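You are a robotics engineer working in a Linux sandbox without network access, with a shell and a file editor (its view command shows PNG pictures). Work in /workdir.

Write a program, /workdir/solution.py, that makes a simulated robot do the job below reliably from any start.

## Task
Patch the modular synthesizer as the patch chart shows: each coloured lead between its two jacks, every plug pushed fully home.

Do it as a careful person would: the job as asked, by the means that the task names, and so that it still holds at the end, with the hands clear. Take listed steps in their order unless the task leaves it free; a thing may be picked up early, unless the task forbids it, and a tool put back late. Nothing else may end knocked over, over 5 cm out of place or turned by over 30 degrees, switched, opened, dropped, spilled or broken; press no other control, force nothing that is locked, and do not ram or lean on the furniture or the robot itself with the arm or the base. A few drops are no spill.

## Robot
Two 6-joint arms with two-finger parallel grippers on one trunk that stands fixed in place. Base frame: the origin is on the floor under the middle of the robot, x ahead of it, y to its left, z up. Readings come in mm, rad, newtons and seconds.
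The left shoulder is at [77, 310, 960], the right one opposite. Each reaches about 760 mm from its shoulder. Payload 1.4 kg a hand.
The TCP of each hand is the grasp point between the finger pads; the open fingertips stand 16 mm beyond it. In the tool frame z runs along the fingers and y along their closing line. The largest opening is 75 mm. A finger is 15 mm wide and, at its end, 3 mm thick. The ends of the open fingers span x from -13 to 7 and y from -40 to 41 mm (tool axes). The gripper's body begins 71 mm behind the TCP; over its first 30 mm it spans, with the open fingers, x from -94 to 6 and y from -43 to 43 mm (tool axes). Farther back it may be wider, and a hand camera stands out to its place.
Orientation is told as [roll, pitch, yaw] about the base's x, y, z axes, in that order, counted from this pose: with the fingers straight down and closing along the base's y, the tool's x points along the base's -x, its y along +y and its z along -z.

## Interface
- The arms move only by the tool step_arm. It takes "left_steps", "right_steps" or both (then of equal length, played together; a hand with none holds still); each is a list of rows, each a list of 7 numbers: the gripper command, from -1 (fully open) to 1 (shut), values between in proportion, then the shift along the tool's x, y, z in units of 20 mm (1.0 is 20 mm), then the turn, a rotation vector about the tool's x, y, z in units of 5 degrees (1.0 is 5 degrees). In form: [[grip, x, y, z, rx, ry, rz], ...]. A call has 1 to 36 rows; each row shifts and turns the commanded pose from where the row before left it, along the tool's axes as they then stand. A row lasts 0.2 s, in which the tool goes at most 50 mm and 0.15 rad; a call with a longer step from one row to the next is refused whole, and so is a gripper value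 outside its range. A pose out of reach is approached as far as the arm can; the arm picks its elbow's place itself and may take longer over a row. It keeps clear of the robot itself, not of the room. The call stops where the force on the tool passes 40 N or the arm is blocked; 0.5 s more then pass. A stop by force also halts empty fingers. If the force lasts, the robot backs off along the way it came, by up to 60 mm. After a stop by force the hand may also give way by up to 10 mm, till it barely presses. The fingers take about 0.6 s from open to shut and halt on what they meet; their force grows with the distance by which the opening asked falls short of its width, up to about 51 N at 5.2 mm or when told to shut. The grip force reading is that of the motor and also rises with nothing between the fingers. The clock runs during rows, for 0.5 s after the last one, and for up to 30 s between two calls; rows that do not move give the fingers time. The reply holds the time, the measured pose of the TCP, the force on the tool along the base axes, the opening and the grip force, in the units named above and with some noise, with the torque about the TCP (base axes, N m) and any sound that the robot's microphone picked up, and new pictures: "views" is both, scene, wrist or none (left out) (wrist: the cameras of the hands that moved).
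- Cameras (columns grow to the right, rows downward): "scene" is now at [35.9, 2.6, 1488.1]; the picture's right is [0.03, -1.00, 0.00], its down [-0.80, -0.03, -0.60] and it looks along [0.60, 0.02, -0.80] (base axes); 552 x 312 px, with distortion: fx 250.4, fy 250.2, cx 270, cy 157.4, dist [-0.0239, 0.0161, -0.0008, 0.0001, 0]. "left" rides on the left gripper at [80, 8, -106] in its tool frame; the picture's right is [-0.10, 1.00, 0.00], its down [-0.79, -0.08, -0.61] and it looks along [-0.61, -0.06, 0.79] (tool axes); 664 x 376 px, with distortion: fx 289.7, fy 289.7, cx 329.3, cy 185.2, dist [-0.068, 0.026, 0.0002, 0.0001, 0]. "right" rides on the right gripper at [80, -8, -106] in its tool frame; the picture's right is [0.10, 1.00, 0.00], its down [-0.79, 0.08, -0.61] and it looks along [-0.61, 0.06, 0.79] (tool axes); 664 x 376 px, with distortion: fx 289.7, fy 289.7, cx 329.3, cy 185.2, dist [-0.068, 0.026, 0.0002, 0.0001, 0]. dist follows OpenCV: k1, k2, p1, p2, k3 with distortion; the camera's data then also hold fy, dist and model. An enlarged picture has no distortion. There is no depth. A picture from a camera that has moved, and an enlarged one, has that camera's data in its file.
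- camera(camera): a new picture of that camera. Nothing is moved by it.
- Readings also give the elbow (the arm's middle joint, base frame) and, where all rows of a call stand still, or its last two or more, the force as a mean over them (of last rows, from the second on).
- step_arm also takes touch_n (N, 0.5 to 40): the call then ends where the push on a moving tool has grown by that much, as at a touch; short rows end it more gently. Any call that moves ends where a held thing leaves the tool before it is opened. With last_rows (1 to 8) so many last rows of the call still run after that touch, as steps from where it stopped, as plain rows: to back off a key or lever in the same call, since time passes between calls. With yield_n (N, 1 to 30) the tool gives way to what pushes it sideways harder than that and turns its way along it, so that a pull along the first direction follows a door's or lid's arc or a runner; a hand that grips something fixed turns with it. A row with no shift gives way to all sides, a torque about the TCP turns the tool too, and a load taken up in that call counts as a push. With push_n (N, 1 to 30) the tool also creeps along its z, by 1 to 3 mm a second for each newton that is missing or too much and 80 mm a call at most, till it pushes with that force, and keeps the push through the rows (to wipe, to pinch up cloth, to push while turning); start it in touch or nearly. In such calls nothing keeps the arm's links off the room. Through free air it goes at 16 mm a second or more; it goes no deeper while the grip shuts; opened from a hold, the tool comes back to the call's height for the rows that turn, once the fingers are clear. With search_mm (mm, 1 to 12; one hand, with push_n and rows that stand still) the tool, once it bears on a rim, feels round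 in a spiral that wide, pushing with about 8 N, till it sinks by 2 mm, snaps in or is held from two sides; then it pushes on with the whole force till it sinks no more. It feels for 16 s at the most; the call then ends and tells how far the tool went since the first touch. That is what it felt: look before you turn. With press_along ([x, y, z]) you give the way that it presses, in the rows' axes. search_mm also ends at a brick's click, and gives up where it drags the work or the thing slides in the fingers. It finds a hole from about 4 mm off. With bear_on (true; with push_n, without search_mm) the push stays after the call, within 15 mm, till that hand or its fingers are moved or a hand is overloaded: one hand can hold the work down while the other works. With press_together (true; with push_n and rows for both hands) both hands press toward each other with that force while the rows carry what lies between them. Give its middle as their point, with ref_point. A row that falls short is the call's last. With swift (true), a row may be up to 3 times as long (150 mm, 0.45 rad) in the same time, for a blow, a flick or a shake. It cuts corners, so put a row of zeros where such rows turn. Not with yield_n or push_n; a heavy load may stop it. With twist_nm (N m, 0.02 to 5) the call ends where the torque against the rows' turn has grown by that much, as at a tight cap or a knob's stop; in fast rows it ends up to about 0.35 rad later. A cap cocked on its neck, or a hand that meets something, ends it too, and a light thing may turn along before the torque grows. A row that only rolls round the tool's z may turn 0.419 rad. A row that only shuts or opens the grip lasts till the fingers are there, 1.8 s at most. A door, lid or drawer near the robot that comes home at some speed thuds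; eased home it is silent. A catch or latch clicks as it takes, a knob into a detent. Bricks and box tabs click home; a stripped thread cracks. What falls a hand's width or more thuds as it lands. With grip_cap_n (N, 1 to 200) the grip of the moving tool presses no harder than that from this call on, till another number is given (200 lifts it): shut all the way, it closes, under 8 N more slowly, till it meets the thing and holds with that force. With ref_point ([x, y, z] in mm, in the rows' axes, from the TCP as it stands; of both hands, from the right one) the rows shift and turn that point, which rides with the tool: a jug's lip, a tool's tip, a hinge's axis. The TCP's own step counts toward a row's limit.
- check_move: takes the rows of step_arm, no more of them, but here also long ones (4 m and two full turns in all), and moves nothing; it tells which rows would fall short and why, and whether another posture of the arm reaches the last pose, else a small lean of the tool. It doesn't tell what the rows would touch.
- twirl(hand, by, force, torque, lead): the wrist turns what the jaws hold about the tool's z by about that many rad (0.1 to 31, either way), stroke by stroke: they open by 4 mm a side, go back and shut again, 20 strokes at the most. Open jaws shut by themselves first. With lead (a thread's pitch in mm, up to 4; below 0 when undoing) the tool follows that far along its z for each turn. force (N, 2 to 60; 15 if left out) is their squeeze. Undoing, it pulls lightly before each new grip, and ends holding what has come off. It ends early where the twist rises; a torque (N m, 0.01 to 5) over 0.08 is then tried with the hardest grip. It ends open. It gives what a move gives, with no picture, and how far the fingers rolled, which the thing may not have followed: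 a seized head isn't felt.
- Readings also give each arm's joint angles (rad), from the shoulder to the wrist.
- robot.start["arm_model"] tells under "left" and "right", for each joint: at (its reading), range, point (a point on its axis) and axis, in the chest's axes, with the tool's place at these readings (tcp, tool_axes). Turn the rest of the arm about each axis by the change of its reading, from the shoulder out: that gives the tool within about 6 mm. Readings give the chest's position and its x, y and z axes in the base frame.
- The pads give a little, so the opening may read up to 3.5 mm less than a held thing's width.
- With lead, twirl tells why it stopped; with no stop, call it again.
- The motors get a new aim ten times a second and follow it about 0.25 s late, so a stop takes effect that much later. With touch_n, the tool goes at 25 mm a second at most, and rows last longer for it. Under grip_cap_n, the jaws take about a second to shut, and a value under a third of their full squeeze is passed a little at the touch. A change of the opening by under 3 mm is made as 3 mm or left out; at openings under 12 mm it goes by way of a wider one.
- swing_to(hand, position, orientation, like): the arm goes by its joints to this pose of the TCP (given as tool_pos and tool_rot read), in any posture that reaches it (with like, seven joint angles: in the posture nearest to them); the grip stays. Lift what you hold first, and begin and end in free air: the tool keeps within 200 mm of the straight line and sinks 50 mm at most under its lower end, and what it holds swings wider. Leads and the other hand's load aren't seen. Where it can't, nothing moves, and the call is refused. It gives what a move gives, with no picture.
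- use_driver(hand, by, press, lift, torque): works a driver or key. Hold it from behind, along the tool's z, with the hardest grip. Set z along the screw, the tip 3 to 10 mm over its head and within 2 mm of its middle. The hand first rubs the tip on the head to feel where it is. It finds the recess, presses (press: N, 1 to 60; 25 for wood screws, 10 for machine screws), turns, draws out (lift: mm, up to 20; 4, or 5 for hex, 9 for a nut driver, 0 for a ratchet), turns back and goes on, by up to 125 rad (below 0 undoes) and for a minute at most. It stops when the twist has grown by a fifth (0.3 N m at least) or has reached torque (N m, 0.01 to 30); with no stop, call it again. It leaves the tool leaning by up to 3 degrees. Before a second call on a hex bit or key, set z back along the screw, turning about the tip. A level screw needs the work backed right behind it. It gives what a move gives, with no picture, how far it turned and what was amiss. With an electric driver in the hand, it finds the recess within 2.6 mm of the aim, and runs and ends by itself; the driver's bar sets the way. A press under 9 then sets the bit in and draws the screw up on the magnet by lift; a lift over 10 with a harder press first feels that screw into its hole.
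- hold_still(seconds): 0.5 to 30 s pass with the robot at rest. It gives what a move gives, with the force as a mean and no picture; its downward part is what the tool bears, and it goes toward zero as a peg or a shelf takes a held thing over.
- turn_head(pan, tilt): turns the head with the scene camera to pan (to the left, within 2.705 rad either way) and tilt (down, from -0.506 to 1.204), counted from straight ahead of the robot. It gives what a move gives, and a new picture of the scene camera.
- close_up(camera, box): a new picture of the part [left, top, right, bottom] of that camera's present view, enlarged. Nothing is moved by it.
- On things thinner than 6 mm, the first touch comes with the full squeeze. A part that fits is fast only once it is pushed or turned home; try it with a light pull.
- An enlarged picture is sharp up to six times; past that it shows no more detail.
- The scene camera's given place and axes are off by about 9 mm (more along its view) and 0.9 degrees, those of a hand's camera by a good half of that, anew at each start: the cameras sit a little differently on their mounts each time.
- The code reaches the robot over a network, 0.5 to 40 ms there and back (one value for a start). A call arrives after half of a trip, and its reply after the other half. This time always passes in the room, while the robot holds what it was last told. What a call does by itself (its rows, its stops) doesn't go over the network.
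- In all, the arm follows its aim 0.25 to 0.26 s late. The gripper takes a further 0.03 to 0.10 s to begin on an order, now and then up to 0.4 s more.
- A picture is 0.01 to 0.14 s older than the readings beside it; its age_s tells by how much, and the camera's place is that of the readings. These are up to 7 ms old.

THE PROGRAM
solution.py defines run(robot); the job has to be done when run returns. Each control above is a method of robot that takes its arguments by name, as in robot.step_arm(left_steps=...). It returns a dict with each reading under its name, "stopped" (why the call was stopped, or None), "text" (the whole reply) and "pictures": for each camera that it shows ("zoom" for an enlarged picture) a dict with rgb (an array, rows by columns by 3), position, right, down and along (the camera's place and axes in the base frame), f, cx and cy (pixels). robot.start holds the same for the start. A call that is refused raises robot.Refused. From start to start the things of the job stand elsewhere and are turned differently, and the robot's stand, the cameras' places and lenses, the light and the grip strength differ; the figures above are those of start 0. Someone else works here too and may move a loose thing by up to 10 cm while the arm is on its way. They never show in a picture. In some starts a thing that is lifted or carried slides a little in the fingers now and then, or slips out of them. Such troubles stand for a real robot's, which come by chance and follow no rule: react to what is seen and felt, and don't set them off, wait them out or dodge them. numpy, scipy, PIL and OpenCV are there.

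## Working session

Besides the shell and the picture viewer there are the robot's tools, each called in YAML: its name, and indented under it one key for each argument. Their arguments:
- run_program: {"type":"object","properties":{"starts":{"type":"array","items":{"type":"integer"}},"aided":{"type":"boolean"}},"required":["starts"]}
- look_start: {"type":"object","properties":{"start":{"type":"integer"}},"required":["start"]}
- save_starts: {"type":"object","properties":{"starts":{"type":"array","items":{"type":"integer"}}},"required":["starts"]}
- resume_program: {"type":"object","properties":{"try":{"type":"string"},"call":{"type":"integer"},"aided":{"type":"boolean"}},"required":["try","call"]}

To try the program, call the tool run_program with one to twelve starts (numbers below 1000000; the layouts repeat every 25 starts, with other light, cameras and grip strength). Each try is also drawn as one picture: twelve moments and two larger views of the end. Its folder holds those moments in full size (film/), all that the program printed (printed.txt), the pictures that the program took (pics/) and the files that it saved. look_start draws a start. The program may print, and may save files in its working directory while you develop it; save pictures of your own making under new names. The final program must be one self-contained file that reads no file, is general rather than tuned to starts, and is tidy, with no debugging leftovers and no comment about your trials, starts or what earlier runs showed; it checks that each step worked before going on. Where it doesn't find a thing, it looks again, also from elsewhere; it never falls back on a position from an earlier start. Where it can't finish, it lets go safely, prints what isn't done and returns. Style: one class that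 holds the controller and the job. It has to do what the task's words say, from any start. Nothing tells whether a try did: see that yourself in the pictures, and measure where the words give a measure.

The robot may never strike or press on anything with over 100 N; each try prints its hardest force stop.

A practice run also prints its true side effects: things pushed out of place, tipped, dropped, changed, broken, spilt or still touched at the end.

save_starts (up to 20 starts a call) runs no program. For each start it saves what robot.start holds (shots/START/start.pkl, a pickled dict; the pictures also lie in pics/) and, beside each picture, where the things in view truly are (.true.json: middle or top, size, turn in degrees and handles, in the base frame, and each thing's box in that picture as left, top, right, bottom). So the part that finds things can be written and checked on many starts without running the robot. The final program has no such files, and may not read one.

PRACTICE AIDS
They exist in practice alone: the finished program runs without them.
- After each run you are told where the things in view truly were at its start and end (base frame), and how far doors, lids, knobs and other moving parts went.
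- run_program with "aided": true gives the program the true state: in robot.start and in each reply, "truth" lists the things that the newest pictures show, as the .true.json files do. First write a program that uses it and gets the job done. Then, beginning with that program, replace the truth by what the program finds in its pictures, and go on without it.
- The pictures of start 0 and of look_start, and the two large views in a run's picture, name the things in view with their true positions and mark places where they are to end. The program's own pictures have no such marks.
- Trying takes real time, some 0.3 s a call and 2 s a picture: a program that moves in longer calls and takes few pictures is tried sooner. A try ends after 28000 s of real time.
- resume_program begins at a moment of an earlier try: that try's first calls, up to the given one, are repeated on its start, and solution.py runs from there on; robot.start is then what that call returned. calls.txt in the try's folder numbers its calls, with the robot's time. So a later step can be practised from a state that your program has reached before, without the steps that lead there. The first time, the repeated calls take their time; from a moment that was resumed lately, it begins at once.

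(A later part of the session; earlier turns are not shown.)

```bash
cd /workdir; sed -n '/^\[420 /,/^\[551 /p' runs/028_start7/printed.txt | cut -c1-230
```

```text
[420 t508] SURVEY True synth [ 7.46 -4.71] 1.9 true (array([ 461.03, -122.47]), np.float64(2.0))
    jack 0 gap 0.9 True  TRUE [-11.8 149.   30. ] hd2 tilt91 err [-0.5 -0.5  0. ]
    jack 1 gap 0.6 True  TRUE [-12. 116.  30.] hd2 tilt90 err [-0.1 -0.5  0. ]
    jack 2 gap -0.1 True  TRUE [-12.1  82.9  30. ] hd2 tilt90 err [ 0.7 -0.4  0. ]
    jack 4 gap -1.4 True  TRUE [-12.4  16.9  30. ] hd3 tilt90 err [ 2.3 -0.4  0. ]
    jack 7 gap -1.1 True  TRUE [-12.9 -82.1  30. ] hd1 tilt91 err [ 2.5 -0.4  0. ]
    jack 6 gap 0.8 True  TRUE [-12.7 -49.1  30. ] hd2 tilt90 err [ 0.4 -0.4  0. ]
    jack 8 gap -1.1 True  TRUE [ -13.1 -115.1   30. ] hd1 tilt90 err [ 2.6 -0.4  0. ]
     red [-89.3  56.6   2. ] hd-44 pitch-0.0 TRUE [-93.   58.7   2. ] hd-50 tilt90 err [ 3.7 -2.1  0. ]
[420 t508] TAKE_PLUG red left [-80.0, 48.0, 18.0, -42.0, 180.0]
[422 t512]   plug [-87.8  55.7   0.2] hd-52 pitch-2.2 TRUE [-93.   58.7   2. ] hd-50 tilt90 err [ 5.2 -3.  -1.8] guess off [ 0.4 -1.9 -1.4]
[423 t515]    ease l tip[-90.8  61.   14.8] lag[ 0.3 -3.3  4.7] w21.0 miss[-0.3 -1.1 -0.8]
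[424 t516]    ease l tip[-90.4  58.2   1.4] lag[ 2.2 -4.3  8. ] w21.0 miss[-0.7  1.7 -3.4]
[425 t516]    jaws 0 l tip[-90.2  58.2   1.6] lag[ 2.5 -4.2  8.2] w11.0
[425 t516]  -> True
[426 t521]    carry True
[426 t521] START_PLUG red left 5
[427 t521]   synth by left [ 1.5  1.4 -1.2] [ 0.3  0.2 -0.1] pin [-19.3 -17.4  35. ] [-44.8 -17.4  35.2] hd0 pitch0.6 TRUE [-49.6 -16.8  34. ] hd2 tilt87 err [ 4.9 -0.6  1.2]
[429 t524]    ease r tip[ 22.9 -90.6  76.1] lag[ 1.5 -1.8  3.5] w0.0 miss[ 0.5 -0.5  0.7]
[430 t525]    ease r tip[ 27.  -90.3  72.7] lag[ 4.9 -0.2 10.2] w0.0 miss[-3.4 -0.9 -6.8]
[431 t525]   held foot [11.8  0.6  0.7] rot [0.2 3.3 0.4]
[432 t525]   synth by left [ 1.6  1.3 -1.2] [ 0.2  0.2 -0.1] pin [-23.  -17.3  32.7] [-48.5 -17.4  34.2] hd0 pitch3.3 TRUE [-49.6 -16.8  34. ] hd2 tilt87 err [ 1.2 -0.6  0.2]
[433 t528]    ease l tip[-30.7 -12.9  25. ] lag[-4.   0.8 -2.9] w11.0 miss[-0.4 -2.5  1.5]
[434 t528]   synth by left [ 1.5  3.3 -0.9] [0.3 4.7 0.5] pin [ -8.7 -15.3  26.6] [-34.2 -15.3  24.7] hd-0 pitch-4.3 TRUE [-36.6 -15.3  27. ] hd2 tilt90 err [ 2.4 -0.  -2.3]
[435 t529]    ease l tip[-24.  -14.8  28.2] lag[-1.4 -1.2  2. ] w11.0 miss[-1.2  0.8 -1.3]
[436 t529]   synth by left [ 4.   3.3 -1.5] [ 0.3 -0.   0.3] pin [ -2.3 -17.3  31.2] [-27.8 -17.3  31.1] hd0 pitch-0.1 TRUE [-29.7 -17.5  31. ] hd2 tilt91 err [1.8 0.2 0.1]
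[437 t530]    ease l tip[-23.3 -14.8  28.1] lag[-1.2 -1.4  3.4] w11.0 miss[-0.7  1.  -1.8]
[438 t530]   synth by left [ 4.   3.2 -1.6] [0.3 0.3 0.3] pin [ -1.8 -17.3  31.1] [-27.3 -17.3  31. ] hd0 pitch-0.4 TRUE [-28.7 -17.5  31. ] hd2 tilt91 err [ 1.3  0.2 -0. ]
[439 t531]    ease l tip[-24.4 -13.3  23.5] lag[-2.6  0.1 -2.7] w11.0 miss[ 0.9 -0.5  2.7]
[440 t531]   synth by left [ 4.2  3.2 -1.2] [ 0.2 -0.   0.2] pin [ -2.9 -15.8  26.1] [-28.4 -15.8  26.1] hd0 pitch-0.0 TRUE [-29.6 -15.5  26. ] hd2 tilt91 err [ 1.2 -0.3  0.1]
[441 t532]    ease l tip[-24.8 -12.5  26. ] lag[-2.8  1.8 -6.4] w11.0 miss[ 0.5 -1.2  0.6]
[442 t532]   synth by left [ 1.   3.  -0.9] [0.2 4.8 0.4] pin [ -2.5 -14.8  28.2] [-27.9 -14.8  26. ] hd-0 pitch-4.8 TRUE [-29.6 -14.5  28. ] hd2 tilt91 err [ 1.6 -0.2 -2. ]
[443 t534]    ease l tip[-25.5 -15.8  29.8] lag[-1.6 -0.6  2.7] w11.0 miss[ 0.6  1.7 -3. ]
[444 t534]   synth by left [ 2.1  1.8 -1.7] [ 0.3 -0.   0. ] pin [ -1.8 -16.9  33. ] [-27.3 -16.9  33. ] hd0 pitch0.0 TRUE [-28.6 -16.5  33. ] hd2 tilt91 err [ 1.3 -0.4  0. ]
[445 t538]    stroke 13 0 True l tip[-21.5 -14.3  28.4] lag[-1.6 -0.7  2.3] w11.0[-7.5, 10.7, 0.7] | r tip[ 23.  -87.7  72.5] lag[ 2.7  4.6 12.4] w0.0[-2.9, 0.3, 2.0]
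[446 t538]   synth by left [ 4.2  3.2 -1.7] [0.3 0.  0.3] pin [ -0.  -16.8  31.5] [-25.5 -16.7  31.6] hd-0 pitch0.2 TRUE [-26.6 -16.6  31. ] hd1 tilt91 err [ 1.1 -0.1  0.6]
[447 t539]    ease l tip[-24.2 -14.6  31.8] lag[-0.2  3.3 -4.2] w11.0 miss[-5.  -0.  -3.3]
[448 t539]   held foot [13.3  0.4  0.1] rot [0.1 2.6 0.4]
[449 t539]   synth by left [ 2.6  1.1 -0.8] [ 0.2 -0.2  0. ] pin [  0.5 -15.   34. ] [-25.  -15.3  33.5] hd1 pitch-1.0 TRUE [-27.6 -14.6  34. ] hd2 tilt91 err [ 2.6 -0.7 -0.5]
[450 t541]    ease l tip[-32.1 -17.6  29.7] lag[ 1.8 -0.4  5.1] w11.0 miss[ 0.2  2.1 -2.7]
[451 t541]   synth by left [ 2.2  1.4 -1.5] [ 0.2 -0.1  0. ] pin [ -6.9 -18.6  32. ] [-32.4 -18.6  32. ] hd-0 pitch0.1 TRUE [-34.7 -18.3  32. ] hd1 tilt90 err [ 2.3 -0.2 -0. ]
[452 t543]    ease l tip[-33.4 -13.1  20.5] lag[-2.   2.3 -5.3] w11.0 miss[ 1.3 -2.   5.8]
[453 t543]   synth by left [ 3.2  2.3 -1. ] [ 0.2 -0.2  0.1] pin [ -9.3 -15.   22.2] [-34.8 -15.   22.4] hd-0 pitch0.4 TRUE [-37.5 -14.2  22. ] hd1 tilt90 err [ 2.8 -0.7  0.4]
[454 t544]    ease l tip[-30.4 -14.7  30.5] lag[-2.7  0.9 -4.7] w11.0 miss[-0.8  0.4 -3.7]
[455 t544]   synth by left [ 4.6  3.4 -1. ] [ 0.2 -0.1  0.2] pin [ -7.7 -17.7  32.3] [-33.2 -17.5  32.4] hd-0 pitch0.1 TRUE [-35.7 -17.3  33. ] hd1 tilt90 err [ 2.5 -0.2 -0.6]
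[456 t545]    ease l tip[-24.4 -15.   28.6] lag[-1.6 -0.5  3.6] w11.0 miss[-1.8  1.6 -1.7]
[457 t545]   synth by left [ 4.6  3.  -1.6] [ 0.2 -0.2  0.2] pin [ -1.7 -17.5  31.1] [-27.2 -17.4  31.1] hd-0 pitch-0.0 TRUE [-29.7 -17.5  31. ] hd1 tilt90 err [2.5 0.1 0.1]
[458 t546]    ease l tip[-26.4 -11.6  20.7] lag[-2.5  0.3 -3.4] w11.0 miss[ 1.7 -1.9  5.3]
[459 t546]   synth by left [ 4.5  3.2 -0.9] [ 0.3 -0.2  0.3] pin [ -3.6 -14.4  22.5] [-29.1 -14.2  22.6] hd-0 pitch0.2 TRUE [-31.5 -14.4  23. ] hd1 tilt90 err [ 2.4  0.2 -0.4]
[460 t548]    ease l tip[-29.9 -13.   28.6] lag[-0.3  4.  -7.4] w11.0 miss[ 0.2 -0.5 -1.7]
[461 t548]   synth by left [ 2.3  1.4 -0.9] [ 0.2 -0.1 -0.1] pin [ -4.8 -13.8  30.4] [-30.3 -14.   30.3] hd1 pitch-0.1 TRUE [-32.5 -13.4  31. ] hd2 tilt90 err [ 2.2 -0.6 -0.7]
[462 t552]    stroke 13 0 True l tip[-23.1 -13.9  30.4] lag[-0.9 -1.5  3.2] w11.0[5.9, -10.5, -0.9] | r tip[ 22.1 -87.1  72.3] lag[ 4.7  4.  12.7] w0.0[-5.0, 2.0, 3.5]
[463 t552]   synth by left [ 5.   3.  -0.9] [ 0.2 -0.1  0.2] pin [ -0.8 -16.3  32.1] [-26.3 -16.4  32.1] hd0 pitch0.1 TRUE [-29.6 -16.5  32. ] hd2 tilt90 err [3.3 0.1 0.1]
[464 t553]    ease l tip[-27.1 -12.4  31.1] lag[-0.6  4.2 -5.8] w11.0 miss[-3.9 -1.7 -0.7]
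[465 t553]   held foot [13.   0.4  0.2] rot [0.3 2.9 0.1]
[466 t553]   synth by left [ 2.6  1.4 -0.8] [ 0.2 -0.  -0. ] pin [ -2.7 -13.1  33. ] [-28.2 -13.4  32.9] hd1 pitch-0.2 TRUE [-31.5 -13.4  33. ] hd2 tilt91 err [ 3.3  0.1 -0.1]
[467 t555]    ease l tip[-31.9 -16.1  29.4] lag[-0.4  2.2  3.5] w11.0 miss[ 0.5  0.8 -3.2]
[468 t555]   synth by left [ 2.7  1.5 -1.4] [ 0.2 -0.2 -0. ] pin [ -7.5 -17.1  31.9] [-33.  -17.1  32. ] hd0 pitch0.1 TRUE [-35.7 -17.3  32. ] hd2 tilt90 err [ 2.7  0.2 -0. ]
[469 t556]    ease l tip[-26.  -17.2  24.2] lag[-2.7 -0.6  1.8] w11.0 miss[-2.   1.8  1.3]
[470 t556]   synth by left [ 1.9  3.3 -1.5] [0.3 4.5 0.5] pin [ -3.2 -19.9  26.8] [-28.6 -19.7  24.6] hd-1 pitch-4.8 TRUE [-32.7 -19.4  27. ] hd1 tilt91 err [ 4.1 -0.3 -2.4]
[471 t558]    ease l tip[-26.7 -11.2  23.8] lag[-3.   1.8 -5.3] w11.0 miss[ 0.7 -2.2  1.5]
[472 t558]   synth by left [ 4.7  3.2 -1.1] [ 0.3 -0.2  0.2] pin [ -4.4 -13.9  25.9] [-29.9 -13.8  26. ] hd-0 pitch0.1 TRUE [-32.5 -13.4  26. ] hd2 tilt90 err [ 2.6 -0.4 -0. ]
[473 t559]    ease l tip[-26.1 -14.5  28.8] lag[-1.3 -0.9  3.9] w11.0 miss[ 0.3  0.9 -3. ]
[474 t559]   synth by left [ 3.4  2.6 -1.6] [0.3 0.  0.2] pin [ -2.6 -16.6  31.5] [-28.1 -16.5  31.4] hd-0 pitch-0.2 TRUE [-30.6 -16.5  32. ] hd2 tilt91 err [ 2.5  0.  -0.6]
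[475 t560]    ease l tip[-25.2 -14.1  24.7] lag[-0.6 -0.9  5.6] w11.0 miss[-0.9 -0.2  0.7]
[476 t560]   synth by left [ 4.1  2.9 -1.5] [0.2 0.3 0.2] pin [ -2.5 -16.6  27.2] [-28.  -16.5  27. ] hd-0 pitch-0.5 TRUE [-30.6 -16.5  27. ] hd2 tilt91 err [ 2.6 -0.  -0. ]
[477 t564]    stroke 13 0 True l tip[-21.5 -13.3  24.3] lag[-0.9 -0.6  2.7] w11.0[5.7, -9.9, 0.2] | r tip[ 17.9 -84.5  72.4] lag[ 1.5  4.6 12.7] w0.0[-4.0, 0.8, 4.0]
[478 t564]   synth by left [ 1.4  2.3 -1. ] [0.2 4.5 0.5] pin [  1.8 -15.1  26.6] [-23.6 -15.   24.4] hd-0 pitch-4.7 TRUE [-27.6 -14.6  26. ] hd2 tilt90 err [ 4.  -0.4 -1.6]
[479 t565]    ease l tip[-25.7 -13.4  26.7] lag[-0.9  3.6 -4.6] w11.0 miss[-3.8 -0.1 -2.4]
[480 t565]   held foot [13.5  0.4  0.1] rot [0.3 1.9 0.3]
[481 t565]   synth by left [ 2.9  1.1 -0.9] [ 0.2 -0.   0. ] pin [ -1.1 -13.9  28.9] [-26.6 -14.1  28.3] hd0 pitch-1.4 TRUE [-29.5 -13.5  29. ] hd2 tilt91 err [ 2.9 -0.6 -0.7]
[482 t568]    ease l tip[-27.5 -15.5  26.5] lag[-0.5  2.3  1.1] w11.0 miss[ 1.  -0.9  0.7]
[483 t568]   synth by left [ 2.4  1.2 -1.6] [0.2 0.3 0.1] pin [ -2.6 -16.   29.4] [-28.1 -16.2  28.6] hd0 pitch-1.8 TRUE [-31.6 -16.4  29. ] hd2 tilt91 err [ 3.5  0.3 -0.4]
[484 t572]    stroke 13 0 True l tip[-22.4 -14.1  26. ] lag[-2.1  0.9  0.7] w11.0[2.2, -6.2, -0.1] | r tip[ 14.5 -83.5  72.8] lag[ 2.1  4.8 12.9] w0.0[-0.6, 1.0, 2.1]
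[485 t572]   synth by left [ 1.8  2.9 -1.2] [0.3 5.2 0.6] pin [  0.5 -16.2  28.5] [-24.8 -16.2  25.7] hd0 pitch-6.3 TRUE [-28.6 -16.5  28. ] hd2 tilt91 err [ 3.8  0.3 -2.3]
[486 t573]    ease l tip[-24.6 -15.6  30.7] lag[-0.1  3.8 -4.4] w11.0 miss[-5.7  1.  -4.6]
[487 t573]   held foot [13.4  0.4  0.1] rot [0.2 2.6 0.4]
[488 t573]   synth by left [ 3.4  1.2 -0.9] [ 0.2 -0.   0. ] pin [ -0.6 -15.8  32.8] [-26.1 -16.3  32.4] hd1 pitch-1.0 TRUE [-28.6 -15.5  33. ] hd3 tilt91 err [ 2.5 -0.8 -0.6]
[489 t575]    ease l tip[-27.5 -17.8  28.9] lag[-1.   1.7  0.9] w11.0 miss[ 1.5  1.1 -1. ]
[490 t575]   synth by left [ 2.9  1.4 -1.2] [0.2 0.3 0.1] pin [ -3.2 -18.2  31.5] [-28.7 -18.6  30.8] hd1 pitch-1.6 TRUE [-31.7 -18.4  31. ] hd2 tilt91 err [ 3.  -0.2 -0.2]
[491 t576]    ease l tip[-26.6 -17.   26.9] lag[-1.6  1.7 -3.7] w11.0 miss[-0.9  0.4  0.5]
[492 t576]   synth by left [ 1.1  1.9 -1.1] [0.2 4.6 0.5] pin [ -3.  -17.9  29.3] [-28.3 -18.2  26.6] hd1 pitch-6.0 TRUE [-31.7 -18.4  29. ] hd2 tilt91 err [ 3.4  0.3 -2.4]
[493 t578]    ease l tip[-26.4 -15.7  28.2] lag[-2.   1.6 -3.1] w11.0 miss[-0.2 -0.3 -0.9]
[494 t578]   synth by left [ 4.7  2.9 -0.9] [ 0.3 -0.   0.4] pin [ -3.9 -17.5  30.6] [-29.4 -17.9  30. ] hd1 pitch-1.3 TRUE [-31.7 -17.4  30. ] hd2 tilt92 err [ 2.3 -0.4  0. ]
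[495 t582]    stroke 13 0 True l tip[-20.8 -15.3  28.4] lag[-1.1 -1.3  3.6] w11.0[3.8, -5.7, 1.0] | r tip[ 13.5 -83.8  72.8] lag[ 4.1  3.3 13.1] w0.0[4.6, -1.5, 2.7]
[496 t582]   synth by left [ 5.1  2.5 -1.4] [0.1 0.3 0.3] pin [  1.2 -16.9  31.1] [-24.3 -17.2  30.5] hd1 pitch-1.5 TRUE [-27.6 -16.6  31. ] hd2 tilt91 err [ 3.4 -0.6 -0.5]
[497 t583]    ease l tip[-25.1 -15.1  28.6] lag[-1.2  3.2 -6. ] w11.0 miss[-3.6 -0.5 -0.2]
[498 t583]   held foot [13.1  0.4  0.2] rot [0.1 2.7 0.3]
[499 t583]   synth by left [ 0.6  0.9 -0.6] [0.2 5.  0.4] pin [ -1.4 -14.7  30.8] [-26.7 -15.3  28. ] hd1 pitch-6.4 TRUE [-30.6 -15.5  30. ] hd3 tilt92 err [ 3.9  0.2 -2. ]
[500 t585]    ease l tip[-26.2 -17.2  29.4] lag[-0.7  1.5  2.3] w11.0 miss[ 0.5  0.  -2.1]
[501 t585]   synth by left [ 3.6  1.4 -1.5] [ 0.2 -0.1  0. ] pin [ -2.7 -17.5  32.6] [-28.2 -18.1  31.9] hd1 pitch-1.5 TRUE [-31.7 -17.4  32. ] hd3 tilt92 err [ 3.5 -0.7 -0.1]
[502 t587]    ease l tip[-25.4 -18.1  25.7] lag[-0.1 -0.6  4. ] w11.0 miss[-0.9  1.5  0.6]
[503 t587]   synth by left [ 3.9  1.4 -1.5] [ 0.2 -0.1  0.2] pin [ -2.3 -18.3  28.8] [-27.7 -18.9  28.2] hd1 pitch-1.4 TRUE [-30.7 -18.5  28. ] hd3 tilt92 err [ 3.  -0.4  0.2]
[504 t588]    ease l tip[-25.8 -16.9  27.5] lag[-2.7  0.3 -2.1] w11.0 miss[ 0.4  0.3 -1. ]
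[505 t588]   synth by left [ 1.1  1.3 -0.6] [0.2 4.1 0.5] pin [ -2.1 -17.   29.7] [-27.5 -17.5  27.1] hd1 pitch-5.9 TRUE [-31.7 -17.4  29. ] hd3 tilt92 err [ 4.2 -0.  -1.9]
[506 t592]    stroke 13 0 True l tip[-20.5 -15.3  27. ] lag[-1.2 -0.6  2.2] w11.0[-3.5, 5.8, 0.9] | r tip[ 12.  -83.   72.6] lag[ 3.7  3.8 12.7] w0.0[4.8, -1.8, 3.2]
[507 t592]   synth by left [ 5.9  3.5 -1.7] [0.3 0.1 0.5] pin [  0.5 -17.4  30.4] [-25.  -18.   29.6] hd1 pitch-1.6 TRUE [-27.7 -17.6  30. ] hd3 tilt92 err [ 2.6 -0.4 -0.4]
[508 t593]    ease l tip[-23.  -16.3  28.9] lag[ 0.4  2.8 -5.9] w11.0 miss[-5.4  0.6 -1.8]
[508 t593]  -> None
[509 t596] PUT_DOWN red left [-80.0, 48.0, 18.0, -42.0, 180.0]
[509 t596]   spot (np.float64(-55.0), np.float64(240.0))
[510 t600]    carry True
[510 t600]  -> None
[511 t600]    jaws 24 l tip[-53.5 237.2  -2.6] lag[ 1.3 -2.7  3.3] w24.0
[514 t604] SURVEY True synth [ 9.44 -4.71] 2.0 true (array([ 463.03, -122.47]), np.float64(2.0))
    jack 0 gap 0.6 True  TRUE [-11.8 149.   30. ] hd2 tilt90 err [-0.3 -0.5  0. ]
    jack 1 gap 0.5 True  TRUE [-12. 116.  30.] hd2 tilt90 err [-0.  -0.5  0. ]
    jack 2 gap 0.3 True  TRUE [-12.1  82.9  30. ] hd2 tilt90 err [ 0.4 -0.4  0. ]
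    jack 4 gap -1.4 True  TRUE [-12.4  16.9  30. ] hd3 tilt90 err [ 2.4 -0.4  0. ]
    jack 7 gap -1.1 True  TRUE [-11.9 -82.2  30. ] hd1 tilt90 err [ 1.5 -0.3  0. ]
    jack 6 gap 0.7 True  TRUE [-12.7 -49.1  30. ] hd3 tilt90 err [ 0.5 -0.4  0. ]
    jack 8 gap -0.9 True  TRUE [ -13.1 -115.1   30. ] hd1 tilt90 err [ 2.5 -0.4  0. ]
     red [-61.1 227.2  -7. ] hd58 pitch-0.0 TRUE [-65.2 225.9  -2. ] hd58 tilt73 err [ 4.1  1.3 -5. ]
[514 t604] LAY_LEAD red right [-89.0, 181.0, -3.0, 72.0, 24.0] 32 67.0 0
[516 t609]   cable [344.    67.93 762.13]
[517 t610]    ease r tip[-98.  183.9  10.6] lag[1.6 0.2 3.6] w32.0 miss[0.1 0.4 0.8]
[518 t611]    ease r tip[-98.6 183.8   1. ] lag[ 1.  -0.2 11.1] w32.0 miss[ 0.7  0.5 -7.5]
[519 t614]    jaws 0 r tip[-98.2 186.4   1.1] lag[ 1.3  2.4 11.2] w2.5
[519 t614]   spot (-105.0, np.float64(240.0))
[527 t621]    tow True r tip[-104.2  237.3   55.8] lag[ 0.8 -2.8  0.8] w2.5
[529 t623]    jaws 22 r tip[-103.3  241.    -3.4] lag[1.6 0.9 3.6] w21.5
[529 t623]  -> None
[532 t627] SURVEY True synth [ 9.32 -4.64] 2.0 true (array([ 463.03, -122.47]), np.float64(2.0))
    jack 0 gap 0.6 True  TRUE [-11.8 149.   30. ] hd2 tilt90 err [-0.2 -0.5  0. ]
    jack 1 gap 0.7 True  TRUE [-12. 116.  30.] hd2 tilt90 err [-0.2 -0.5  0. ]
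    jack 2 gap 0.3 True  TRUE [-12.1  82.9  30. ] hd2 tilt90 err [ 0.3 -0.4  0. ]
    jack 4 gap -1.3 True  TRUE [-12.4  16.9  30. ] hd3 tilt90 err [ 2.3 -0.4  0. ]
    jack 7 gap -1.1 True  TRUE [-12.9 -82.1  30. ] hd1 tilt90 err [ 2.5 -0.4  0. ]
    jack 6 gap 1.1 True  TRUE [-12.7 -49.1  30. ] hd3 tilt90 err [ 0.2 -0.4  0. ]
    jack 8 gap -0.9 True  TRUE [ -13.1 -115.1   30. ] hd1 tilt90 err [ 2.5 -0.4  0. ]
     red [-77.7 232.1  -7. ] hd76 pitch-0.0 TRUE [-82.  230.5  -3. ] hd72 tilt72 err [ 4.4  1.7 -4. ]
[532 t627] LAY_LEAD red right [-94.0, 171.0, -3.0, 78.0, 24.0] 32 77.0 0
[534 t632]   cable [339.1   56.53 766.13]
[535 t634]    ease r tip[-102.1  173.4   11.7] lag[2.6 0.1 4.1] w32.5 miss[-1.3 -0.3 -0.3]
[536 t635]    ease r tip[-102.5  174.8    1.3] lag[ 3.5  1.7 11.8] w32.5 miss[-0.7 -1.6 -7.8]
[537 t637]    jaws 0 r tip[-105.1  175.9    1.1] lag[ 1.   2.9 11.7] w2.3
[537 t637]   spot (-115.0, np.float64(240.0))
[546 t646]    tow True r tip[-114.7  237.    56.3] lag[ 0.3 -3.   1.3] w2.3
[548 t648]    jaws 22 r tip[-113.1  241.7   -0.8] lag[1.8 1.5 6.1] w22.3
[548 t648]  -> None
[551 t652] SURVEY True synth [ 9.31 -4.65] 2.0 true (array([ 463.03, -122.47]), np.float64(2.0))
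```

```bash
cd /workdir; grep -l "search_mm" runs/*/calls.txt; grep -l "bear_on" runs/*/calls.txt; python3 /tmp/t.py 028_ | grep "==\|TAKE_PLUG" | sed -E 's/^([0-9]+) t[0-9]+ TAKE_PLUG (\w+) (\w+) \[[^]]*\]/\1 \3/; s/-> True //' | cut -c1-170 | awk '/==/{printf "\n%s\n",$0;next}{print}' | grep -v "^$" | head -120
```

```text
== /workdir/runs/028_start10
34 right.. START 7.. h..... S13/0. h... S13/0 -> 4.782
81 right.. START 4.. h... S13/0 -> 3.320
125 left.. START 2.. h.. S13/0 -> 7.006
155 left.. START 1.. h.. S13/0 -> 6.086
199 right.. START 8.. h.. S13/0 -> 5.704
246 right... START 6.. h.. S13/0 -> 7.058
289 left.. START 0.. h... S13/0 -> 7.004
336 left.. START 5.. h..... S13/0 -> 5.382
== /workdir/runs/028_start12
38 right.. START 7.. h.. S13/0 -> 5.340
68 right.. START 4.. h.. S13/0 -> 4.684
110 left.. START 2.. h.. S13/0 -> 3.105
140 left.. START 1.. h..... S13/0 -> 3.666
203 right.. START 8.. h.. S13/0 -> 5.684
255 right.. START 6.. h.. S13/0 -> 5.767
297 left.. START 0.. h.. S13/0 -> 2.625
327 left.. START 5.. h.. S13/0. h... S13/0 -> 3.351
== /workdir/runs/028_start13
34 left.. START 2.. h.. S13/0 -> 5.666
65 left.. START 1.. h... S13/0 -> 5.163
109 right.. START 7.. h... S13/0 -> 5.126
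141 right.. START 4.. h... S13/0 -> 5.112
185 left.. START 0.. h.. S13/0 -> 6.820
215 left.. START 5.. h.. S13/0 -> 4.775
257 right.. START 8.. h... S13/0 -> 5.211
305 right.. START 6.. h... S13/0 -> 3.116
== /workdir/runs/028_start16
34 right.. START 7.. h.. S13/0 -> 4.658
64 right.. START 4.. h... S13/0 -> 3.322
108 left.. START 2.. h.. S13/0 -> 6.650
155 left... START 1.. h... S13/0 -> 6.738
200 right.. START 8.. h.. S13/0 -> 5.782
231 right.. START 6.. h... S13/0 -> 2.430
275 left.. START 0.. h.. S13/0 -> 5.415
305 left.. START 5.. h.. S13/0 -> 4.625
== /workdir/runs/028_start17
34 left.. START 2.. h... S13/0 -> 4.804
66 left.. START 1.. h.. S13/0. h... S13/0 -> 3.045
119 right.. START 7.. h.. S13/0 -> 3.201
149 right.. START 4.. h.. S13/0 -> 4.617
191 left.. START 0.. h.. S13/0 -> 4.645
236 left.. START 5.. h.. S13/0 -> 4.724
278 right.. START 8.. h.. S13/0 -> 4.826
322 right.. START 6.. h.. S13/0 -> 0
== /workdir/runs/028_start19
34 right.. START 7.. h.. S13/0 -> 4.636
64 right.. START 4.. h.. S13/0 -> 2.678
106 right.. START 8.. h.. S13/0 -> 5.353
138 right.. START 6.. h.. S13/0 -> 4.151
181 left.. START 0.. h. S13/0 -> 4.004
209 left.. START 5.. h.. S13/0 -> 6.346
251 left.. START 2.. h.. S13/0 -> 4.841
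281 left.. START 1.. h.. S13/0 -> 3.292
== /workdir/runs/028_start20
34 right.. START 7.. h. S13/0 -> 5.204
62 right.. START 4.. h... S13/0 -> 4.739
106 right.. START 8.. h.. S13/0 -> 5.353
136 right.. START 6.. h.. S13/0 -> 4.648
179 left.. START 0.. h.. S13/0 -> 2.557
209 left.. START 5.. h... S13/0 -> 6.142
253 left.. START 2.. h... S13/0 -> 3.708
285 left.. START 1.. h.. S13/0 -> 3.738
== /workdir/runs/028_start21
34 right.. START 7.. h.. S13/0 -> 4.290
64 right.. START 4.. h.. S13/0 -> 4.538
106 right.. START 8.. h.. S13/0 -> 4.923
136 right.. START 6.. h.. S13/0 -> 3.503
179 left.. START 0.. h..... S13/0 -> 4.769
217 left.. START 5.. h.. S13/0 -> 3.934
259 left.. START 2.. h.. S13/0 -> 4.971
289 left.. START 1.. h.. S13/0 -> 4.334
== /workdir/runs/028_start31
34 left.. START 2.. h.. S13/0 -> 5.586
64 left.. START 1.. h.. S13/0 -> 7.142
107 left.. START 0.. h... S13/0 -> 3.670
158 left.. -> False
167 left.. START 5.. h.. S13/0. h...... S13/0. h...... S13/0 -> 2.201
247 right.. START 6.. h. S13/0 -> 4.356
275 right.. <280  1 (right hand): the force on the tool passed its limit >. START 8.. h. S13/0. h...... S13/0 -> 3.025
338 left.. START 7.. h... S13/0 -> 5.474
370 left.. START 4.. h... S13/0 -> 5.063
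== /workdir/runs/028_start4
34 right.. START 7.. h. S13/0 -> 5.215
63 right.. START 4.. h.. S13/0 -> 4.219
105 right.. START 8.. h... S13/0 -> 5.001
137 right.. START 6.. h.. S13/0 -> 4.086
180 left... START 0.. h.. S13/0 -> 3.053
211 left.. START 5.. h... S13/0 -> 5.820
255 left.. START 2.. h... S13/0 -> 6.218
305 left.. START 1.. h.. S13/0 -> 5.004
== /workdir/runs/028_start6
43 left.. START 2.. h... S13/0 -> 5.188
76 left.. START 1.. h... S13/0 -> 1.299
120 left.. START 0.. h.. S13/0 -> 5.921
164 left.. START 5.. h.. S13/0 -> 4.383
209 right.. START 8.. h. S13/0 -> 4.014
237 left.. START 6.. h.... S13/0. h... S13/0 -> 3.734
297 left.. START 7.. h.. S13/0 -> 4.622
328 left.. START 4.. h.. S13/0 -> 5.761
== /workdir/runs/028_start7
34 right.. START 7.. h.. S13/0 -> 4.324
64 right.. START 4.. h... S13/0 S16/0 <87  10 (left hand): the force on the tool passed its limit a> S19/0. h...... S13/0. h... S13/0. h... S13/0 -> 5.871
159 right.. START 8.. h.. S13/0 -> 4.530
191 right.. START 6.. h.. S13/0. h... S13/0. h.... <232  14 (left hand): the force on the tool passed its limit > S13/0. h... S13/0. h.. S13/0. h... synth by right None! 
270 right.. START 6.. h.. S13/0 -> 5.488
312 left.. START 2.. h... S13/0 -> 3.325
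344 left.. START 1.. h.. S13/0 -> 2.813
390 left.. START 0.. h.. S13/0 -> 5.983
420 left.. START 5.. h...... S13/0. h...... S13/0. h..... S13/0. h. S13/0. h... S13/0. h... S13/0. PUT
```

```bash
cd /workdir; sed -n '/^\[7[0-9] t.*START_PLUG/,/^\[129 /p' runs/028_start7/printed.txt | cut -c1-200 | head -70; grep -n "JOINT_PLAY\|JOINT_STIFF\|MAX_LAG\|MAX_STRETCH" part1.py
```

```text
[70 t90] START_PLUG green right 4
[71 t90]   synth by right [ 0.   1.1 -0.3] [ 0.1  0.2 -0.2] pin [-15.3  14.4  33.6] [-40.7  14.3  32.7] hd0 pitch-2.1 TRUE [-44.  14.  34.] hd0 tilt85 err [ 3.3  0.3 -1.3]
[73 t95]    ease l tip[24.4 92.5 79.8] lag[1.6 0.2 4.6] w0.0 miss[-2.   0.8 -2. ]
[74 t96]    ease l tip[23.7 92.4 71.7] lag[ 2.9 -1.   9.5] w0.0 miss[-1.3  1.  -4.9]
[75 t96]   held foot [17.6  1.6  1.7] rot [-0.1  3.9  1.5]
[76 t96]   synth by right [ 0.1  1.1 -0.2] [ 0.1  0.1 -0.1] pin [-15.3  15.6  31.1] [-40.8  15.   32.8] hd1 pitch3.7 TRUE [-44.  14.  34.] hd0 tilt85 err [ 3.2  1.  -1.2]
[77 t98]    ease r tip[-39.   16.1  25.4] lag[-0.8 -1.4  1.2] w11.0 miss[0.6 0.6 0.7]
[78 t98]   synth by right [ 0.5  0.9 -0.5] [ 0.  -0.2 -0.3] pin [-8.1 16.  28.5] [-33.5  16.1  28.8] hd-0 pitch0.7 TRUE [-37.  15.  30.] hd-2 tilt88 err [ 3.5  1.1 -1.2]
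[79 t99]    ease r tip[-33.3  17.2  26.5] lag[-2.   0.6  0.1] w11.0 miss[-1.1 -0.5 -0.3]
[80 t99]   synth by right [ 1.2 -1.2 -0.6] [ 0.   0.1 -0.4] pin [-3.2 19.4 29.9] [-28.7  19.3  30. ] hd0 pitch0.2 TRUE [-32.  18.  31.] hd-1 tilt89 err [ 3.3  1.3 -1. ]
[81 t100]    ease r tip[-32.5  15.1  26.4] lag[-0.3  1.5  1.1] w11.0 miss[-0.8 -0.5 -0.6]
[82 t100]   synth by right [ 1.1 -0.8 -0.3] [ 0.1 -0.1 -0.4] pin [-2.2 16.9 29.4] [-27.7  16.8  29.6] hd0 pitch0.4 TRUE [-31.  16.  30.] hd-1 tilt89 err [ 3.3  0.8 -0.4]
[83 t104]    stroke 13 0 True r tip[-27.5  16.3  27.6] lag[-0.7  1.4  1.5] w11.0[1.4, 0.0, 0.3] | l tip[18.  93.  71.7] lag[ 3.7 -6.2 18.1] w0.0[-3.9, 1.6, 2.6]
[84 t104]   synth by right [ 0.9  0.5 -0.5] [ 0.2 -0.4 -0.3] pin [ 3.1 16.9 31.2] [-22.4  16.9  31.2] hd0 pitch0.0 TRUE [-27.  16.  32.] hd-1 tilt89 err [ 4.6  0.9 -0.8]
[85 t108]    stroke 16 0 True r tip[-27.3  14.5  27. ] lag[-0.4 -0.4  1. ] w11.0[-1.4, -0.2, 2.5] | l tip[12.8 91.9 72. ] lag[ 3.9 -7.9 18.2] w0.0[-0.3, 0.0, 1.3]
[86 t108]   synth by right [ 1.1 -0.7 -0.6] [ 0.1  0.7 -0.4] pin [ 2.6 16.2 30.7] [-22.9  16.2  30.4] hd0 pitch-0.7 TRUE [-27.  15.  31.] hd-1 tilt89 err [ 4.1  1.2 -0.6]
    > 87 stopped in row 10 (left hand): the force on the tool passed its limit at 40 N (the readings are from after the stop); the commanded pose is now the measured one
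    STOPPED 87 stopped in row 10 (left hand): the force on the tool passed its limit at 40 N (the readings are from after the stop); the commanded pose is now the measured one
[87 t111]    stroke 19 0 False r tip[-32.6  11.   25.1] lag[0. 0. 0.] w11.0[-2.2, 0.9, 0.5] | l tip[-44.2 108.6  36.3] lag[0. 0. 0.] w0.0[0.6, -0.7, -0.1]
[88 t111]   synth by right [ 2.9 -1.7 -0.2] [ 0.1 -0.3 -0.6] pin [-4.  13.6 27.5] [-29.5  13.5  28.2] hd0 pitch1.6 TRUE [-33.  13.  29.] hd-1 tilt88 err [ 3.5  0.5 -0.8]
[89 t111]    ease r tip[-25.6  13.9  34.6] lag[9.5 0.7 2.2] w11.0 miss[-14.2  -2.8  -9. ]
[90 t111]   held foot [17.7  1.3  1.7] rot [0.1 3.9 0.9]
[91 t111]   synth by right [1.8 0.1 0.4] [ 0.1  0.2 -0.3] pin [ 3.8 14.1 38.1] [-21.7  14.6  37.2] hd-1 pitch-2.1 TRUE [-26.  14.  38.] hd-2 tilt91 err [ 4.3  0.6 -0.8]
[92 t114]    ease r tip[-35.2  16.4  27.4] lag[15.8  2.7  8.3] w11.0 miss[-1.2  0.5  0.3]
[93 t114]   synth by right [ 1.3  0.7 -0.4] [ 0.  -0.2 -0.3] pin [-4.9 16.2 31. ] [-30.4  16.5  30.8] hd-1 pitch-0.3 TRUE [-34.  16.  32.] hd-1 tilt90 err [ 3.6  0.5 -1.2]
[94 t115]    ease r tip[-34.6  17.4  24.9] lag[11.6 -0.   4.1] w11.0 miss[0.7 0.6 1.7]
[95 t115]   synth by right [ 1.5  0.5 -0.3] [ 0.  -0.3 -0.3] pin [-4.5 17.5 28. ] [-30.   17.7  28.2] hd-1 pitch0.4 TRUE [-34.  17.  29.] hd-1 tilt89 err [ 4.   0.7 -0.8]
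[96 t116]    ease r tip[-33.7  18.1  25.9] lag[10.6  0.1  1.1] w11.0 miss[ 0.1 -0.3  1.1]
[97 t116]   synth by right [ 1.6  0.6 -0.2] [ 0.1 -0.2 -0.2] pin [-3.7 18.1 28.9] [-29.2  18.4  29.1] hd-1 pitch0.3 TRUE [-33.  18.  30.] hd-1 tilt89 err [ 3.8  0.4 -0.9]
[98 t116]    ease r tip[-31.8  18.1  29.6] lag[11.3  0.2  1.5] w11.0 miss[-1.7 -0.2 -2.4]
[99 t116]   synth by right [ 2.2 -0.2  0.3] [ 0.1 -0.  -0.4] pin [-2.6 18.8 32.2] [-28.1  19.1  32.2] hd-1 pitch-0.0 TRUE [-32.  18.  33.] hd-1 tilt89 err [ 3.9  1.1 -0.8]
[100 t117]    ease r tip[-30.5  17.6  28.9] lag[12.8  2.4  5.8] w11.0 miss[-1.2 -0.5 -1.2]
[101 t117]   synth by right [ 2.4 -1.6 -0.2] [ 0.1 -0.2 -0.5] pin [-1.4 19.8 32.2] [-26.9  20.   32.1] hd-0 pitch-0.3 TRUE [-31.  19.  33.] hd-1 tilt90 err [ 4.1  1.  -0.9]
[102 t118]    ease r tip[-31.8  15.3  26.1] lag[12.9  2.9  6.1] w11.0 miss[0.7 0.4 0.8]
[103 t118]   synth by right [ 2.3 -1.3 -0.4] [ 0.1 -0.1 -0.4] pin [-2.7 17.1 29.6] [-28.1  17.3  29.5] hd-0 pitch-0.4 TRUE [-32.  17.  30.] hd-1 tilt90 err [ 3.9  0.3 -0.5]
[104 t122]    stroke 13 0 True r tip[-27.   14.7  26.6] lag[11.9  0.9  5.6] w11.0[-0.7, -0.5, 0.4] | l tip[-49.3 121.2  26.9] lag[-0.4  3.   6.8] w0.0[-1.8, 0.8, 5.5]
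[105 t122]   synth by right [ 2.6 -0.5 -0.4] [ 0.1 -0.2 -0.5] pin [ 1.9 15.7 30.2] [-23.6  15.9  30. ] hd-0 pitch-0.5 TRUE [-28.  15.  31.] hd-1 tilt90 err [ 4.4  0.9 -1. ]
[106 t123]    ease r tip[-30.1  14.9  30.2] lag[11.9 -0.8  2.4] w11.0 miss[-4.8 -0.2 -3.5]
[107 t123]   held foot [17.7  1.4  1.7] rot [0.  3.9 1.1]
[108 t123]   synth by right [1.9 0.9 0.3] [ 0.   0.3 -0.4] pin [-0.8 14.5 33.4] [-26.3  14.7  32.8] hd-1 pitch-1.5 TRUE [-31.  14.  34.] hd-2 tilt90 err [ 4.7  0.7 -1.2]
[109 t126]    ease r tip[-35.5  18.6  28.7] lag[13.3 -1.1  4.8] w11.0 miss[-0.8 -0.2 -1.1]
[110 t126]   synth by right [ 2.4  0.9 -0.4] [ 0.1 -0.5 -0.3] pin [-6.3 18.6 32.2] [-31.8  18.6  32.3] hd-0 pitch0.2 TRUE [-36.  18.  33.] hd-1 tilt89 err [ 4.2  0.6 -0.7]
[111 t126]    ease r tip[-32.8  18.3  25.9] lag[11.   1.1  5.7] w11.0 miss[-0.1 -0.1  0.7]
[112 t126]   synth by right [ 3.6 -1.3 -0.5] [ 0.1 -0.9 -0.6] pin [-4.6 20.5 29.4] [-30.1  20.4  29.8] hd0 pitch0.8 TRUE [-34.  20.  30.] hd-1 tilt89 err [ 3.9  0.4 -0.2]
[113 t127]    ease r tip[-31.3  15.6  25.8] lag[11.5  0.8  3.6] w11.0 miss[-0.5  0.3  0.9]
[114 t127]   synth by right [ 2.8 -1.2 -0.6] [ 0.   0.2 -0.6] pin [-2.8 17.5 29.4] [-28.3  17.5  29.3] hd0 pitch-0.2 TRUE [-33.  17.  30.] hd-1 tilt89 err [ 4.7  0.5 -0.7]
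[115 t131]    stroke 13 0 True r tip[-27.4  16.5  27.8] lag[12.3  2.1  7.4] w11.0[-0.8, -0.9, 2.7] | l tip[-51.3 128.7  23. ] lag[4.2 0.3 9.7] w0.0[-6.0, 3.8, 6.5]
[116 t131]   synth by right [ 2.3  0.1 -0.7] [ 0.1  0.5 -0.6] pin [ 1.3 17.3 31.4] [-24.2  17.2  31.1] hd0 pitch-0.5 TRUE [-28.  17.  32.] hd-1 tilt89 err [ 3.8  0.2 -0.9]
[117 t132]    ease r tip[-31.8  15.9  30.2] lag[10.9 -0.4  2.9] w11.0 miss[-3.5  0.7 -2.3]
[118 t132]   held foot [14.6  1.6  2.8] rot [-0.4  5.4  2.3]
[119 t132]   synth by right [2.2 0.9 0.3] [ 0.1  0.3 -0.5] pin [-5.9 16.2 33.5] [-31.4  15.8  33.8] hd1 pitch0.6 TRUE [-32.  15.  34.] hd-1 tilt90 err [ 0.6  0.8 -0.2]
[120 t134]    ease r tip[-31.6  18.6  25.4] lag[14.1  1.6  7.7] w11.0 miss[-1.2 -0.5  0.4]
[121 t134]   synth by right [ 2.4  0.7 -1. ] [ 0.  -0.1 -0.6] pin [-5.8 18.9 30.7] [-31.3  18.6  30.6] hd1 pitch-0.1 TRUE [-32.  18.  30.] hd-2 tilt91 err [0.7 0.6 0.6]
[122 t134]    ease r tip[-29.7  16.6  23.6] lag[10.4  1.2  5.5] w11.0 miss[0.3 0.9 0.7]
[123 t134]   synth by right [ 3.4 -1.3 -0.4] [ 0.1 -0.1 -0.8] pin [-5.  18.6 28.1] [-30.5  18.4  28.1] hd0 pitch0.1 TRUE [-31.  18.  28.] hd-2 tilt91 err [0.5 0.4 0.1]
[124 t135]    ease r tip[-27.9  15.7  24.6] lag[11.1  1.2  3.9] w11.0 miss[-0.4  0.1  0.5]
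[125 t135]   synth by right [ 3.3 -1.3 -0.3] [ 0.  -0.1 -0.8] pin [-3.  17.6 29. ] [-28.5  17.5  29. ] hd0 pitch0.1 TRUE [-29.  17.  29.] hd-2 tilt91 err [0.5 0.5 0. ]
[126 t139]    stroke 13 0 True r tip[-17.9  17.8  24.9] lag[17.8  4.   5.6] w11.0[2.3, -0.8, -1.7] | l tip[-54.4 137.1  19.7] lag[3.  1.2 9.5] w0.0[-8.3, 4.9, 5.9]
[127 t139]   synth by right [ 2.   0.7 -0.6] [ 0.   0.1 -0.5] pin [ 8.1 17.9 30.2] [-17.4  17.9  29.6] hd0 pitch-1.3 TRUE [-18.  17.  29.] hd-2 tilt92 err [0.6 0.9 0.6]
[128 t140]  -> 5.871672121587931
[129 t141]    jaws 24 r tip[-10.2  19.7  28.3] lag[7.2 1.8 3.2] w24.0
17:MAX_STRETCH, STAND_FRONT, MAX_LAG, HOVER = 510.0, 190.0, 200.0, 40.0
18:JOINT_STIFFNESS = np.array([72.0, 75, 76, 9.7, 9.5, 10])
19:JOINT_PLAY = np.array([4.0, 8, 5, 6, 3, 2]) / 1000
```

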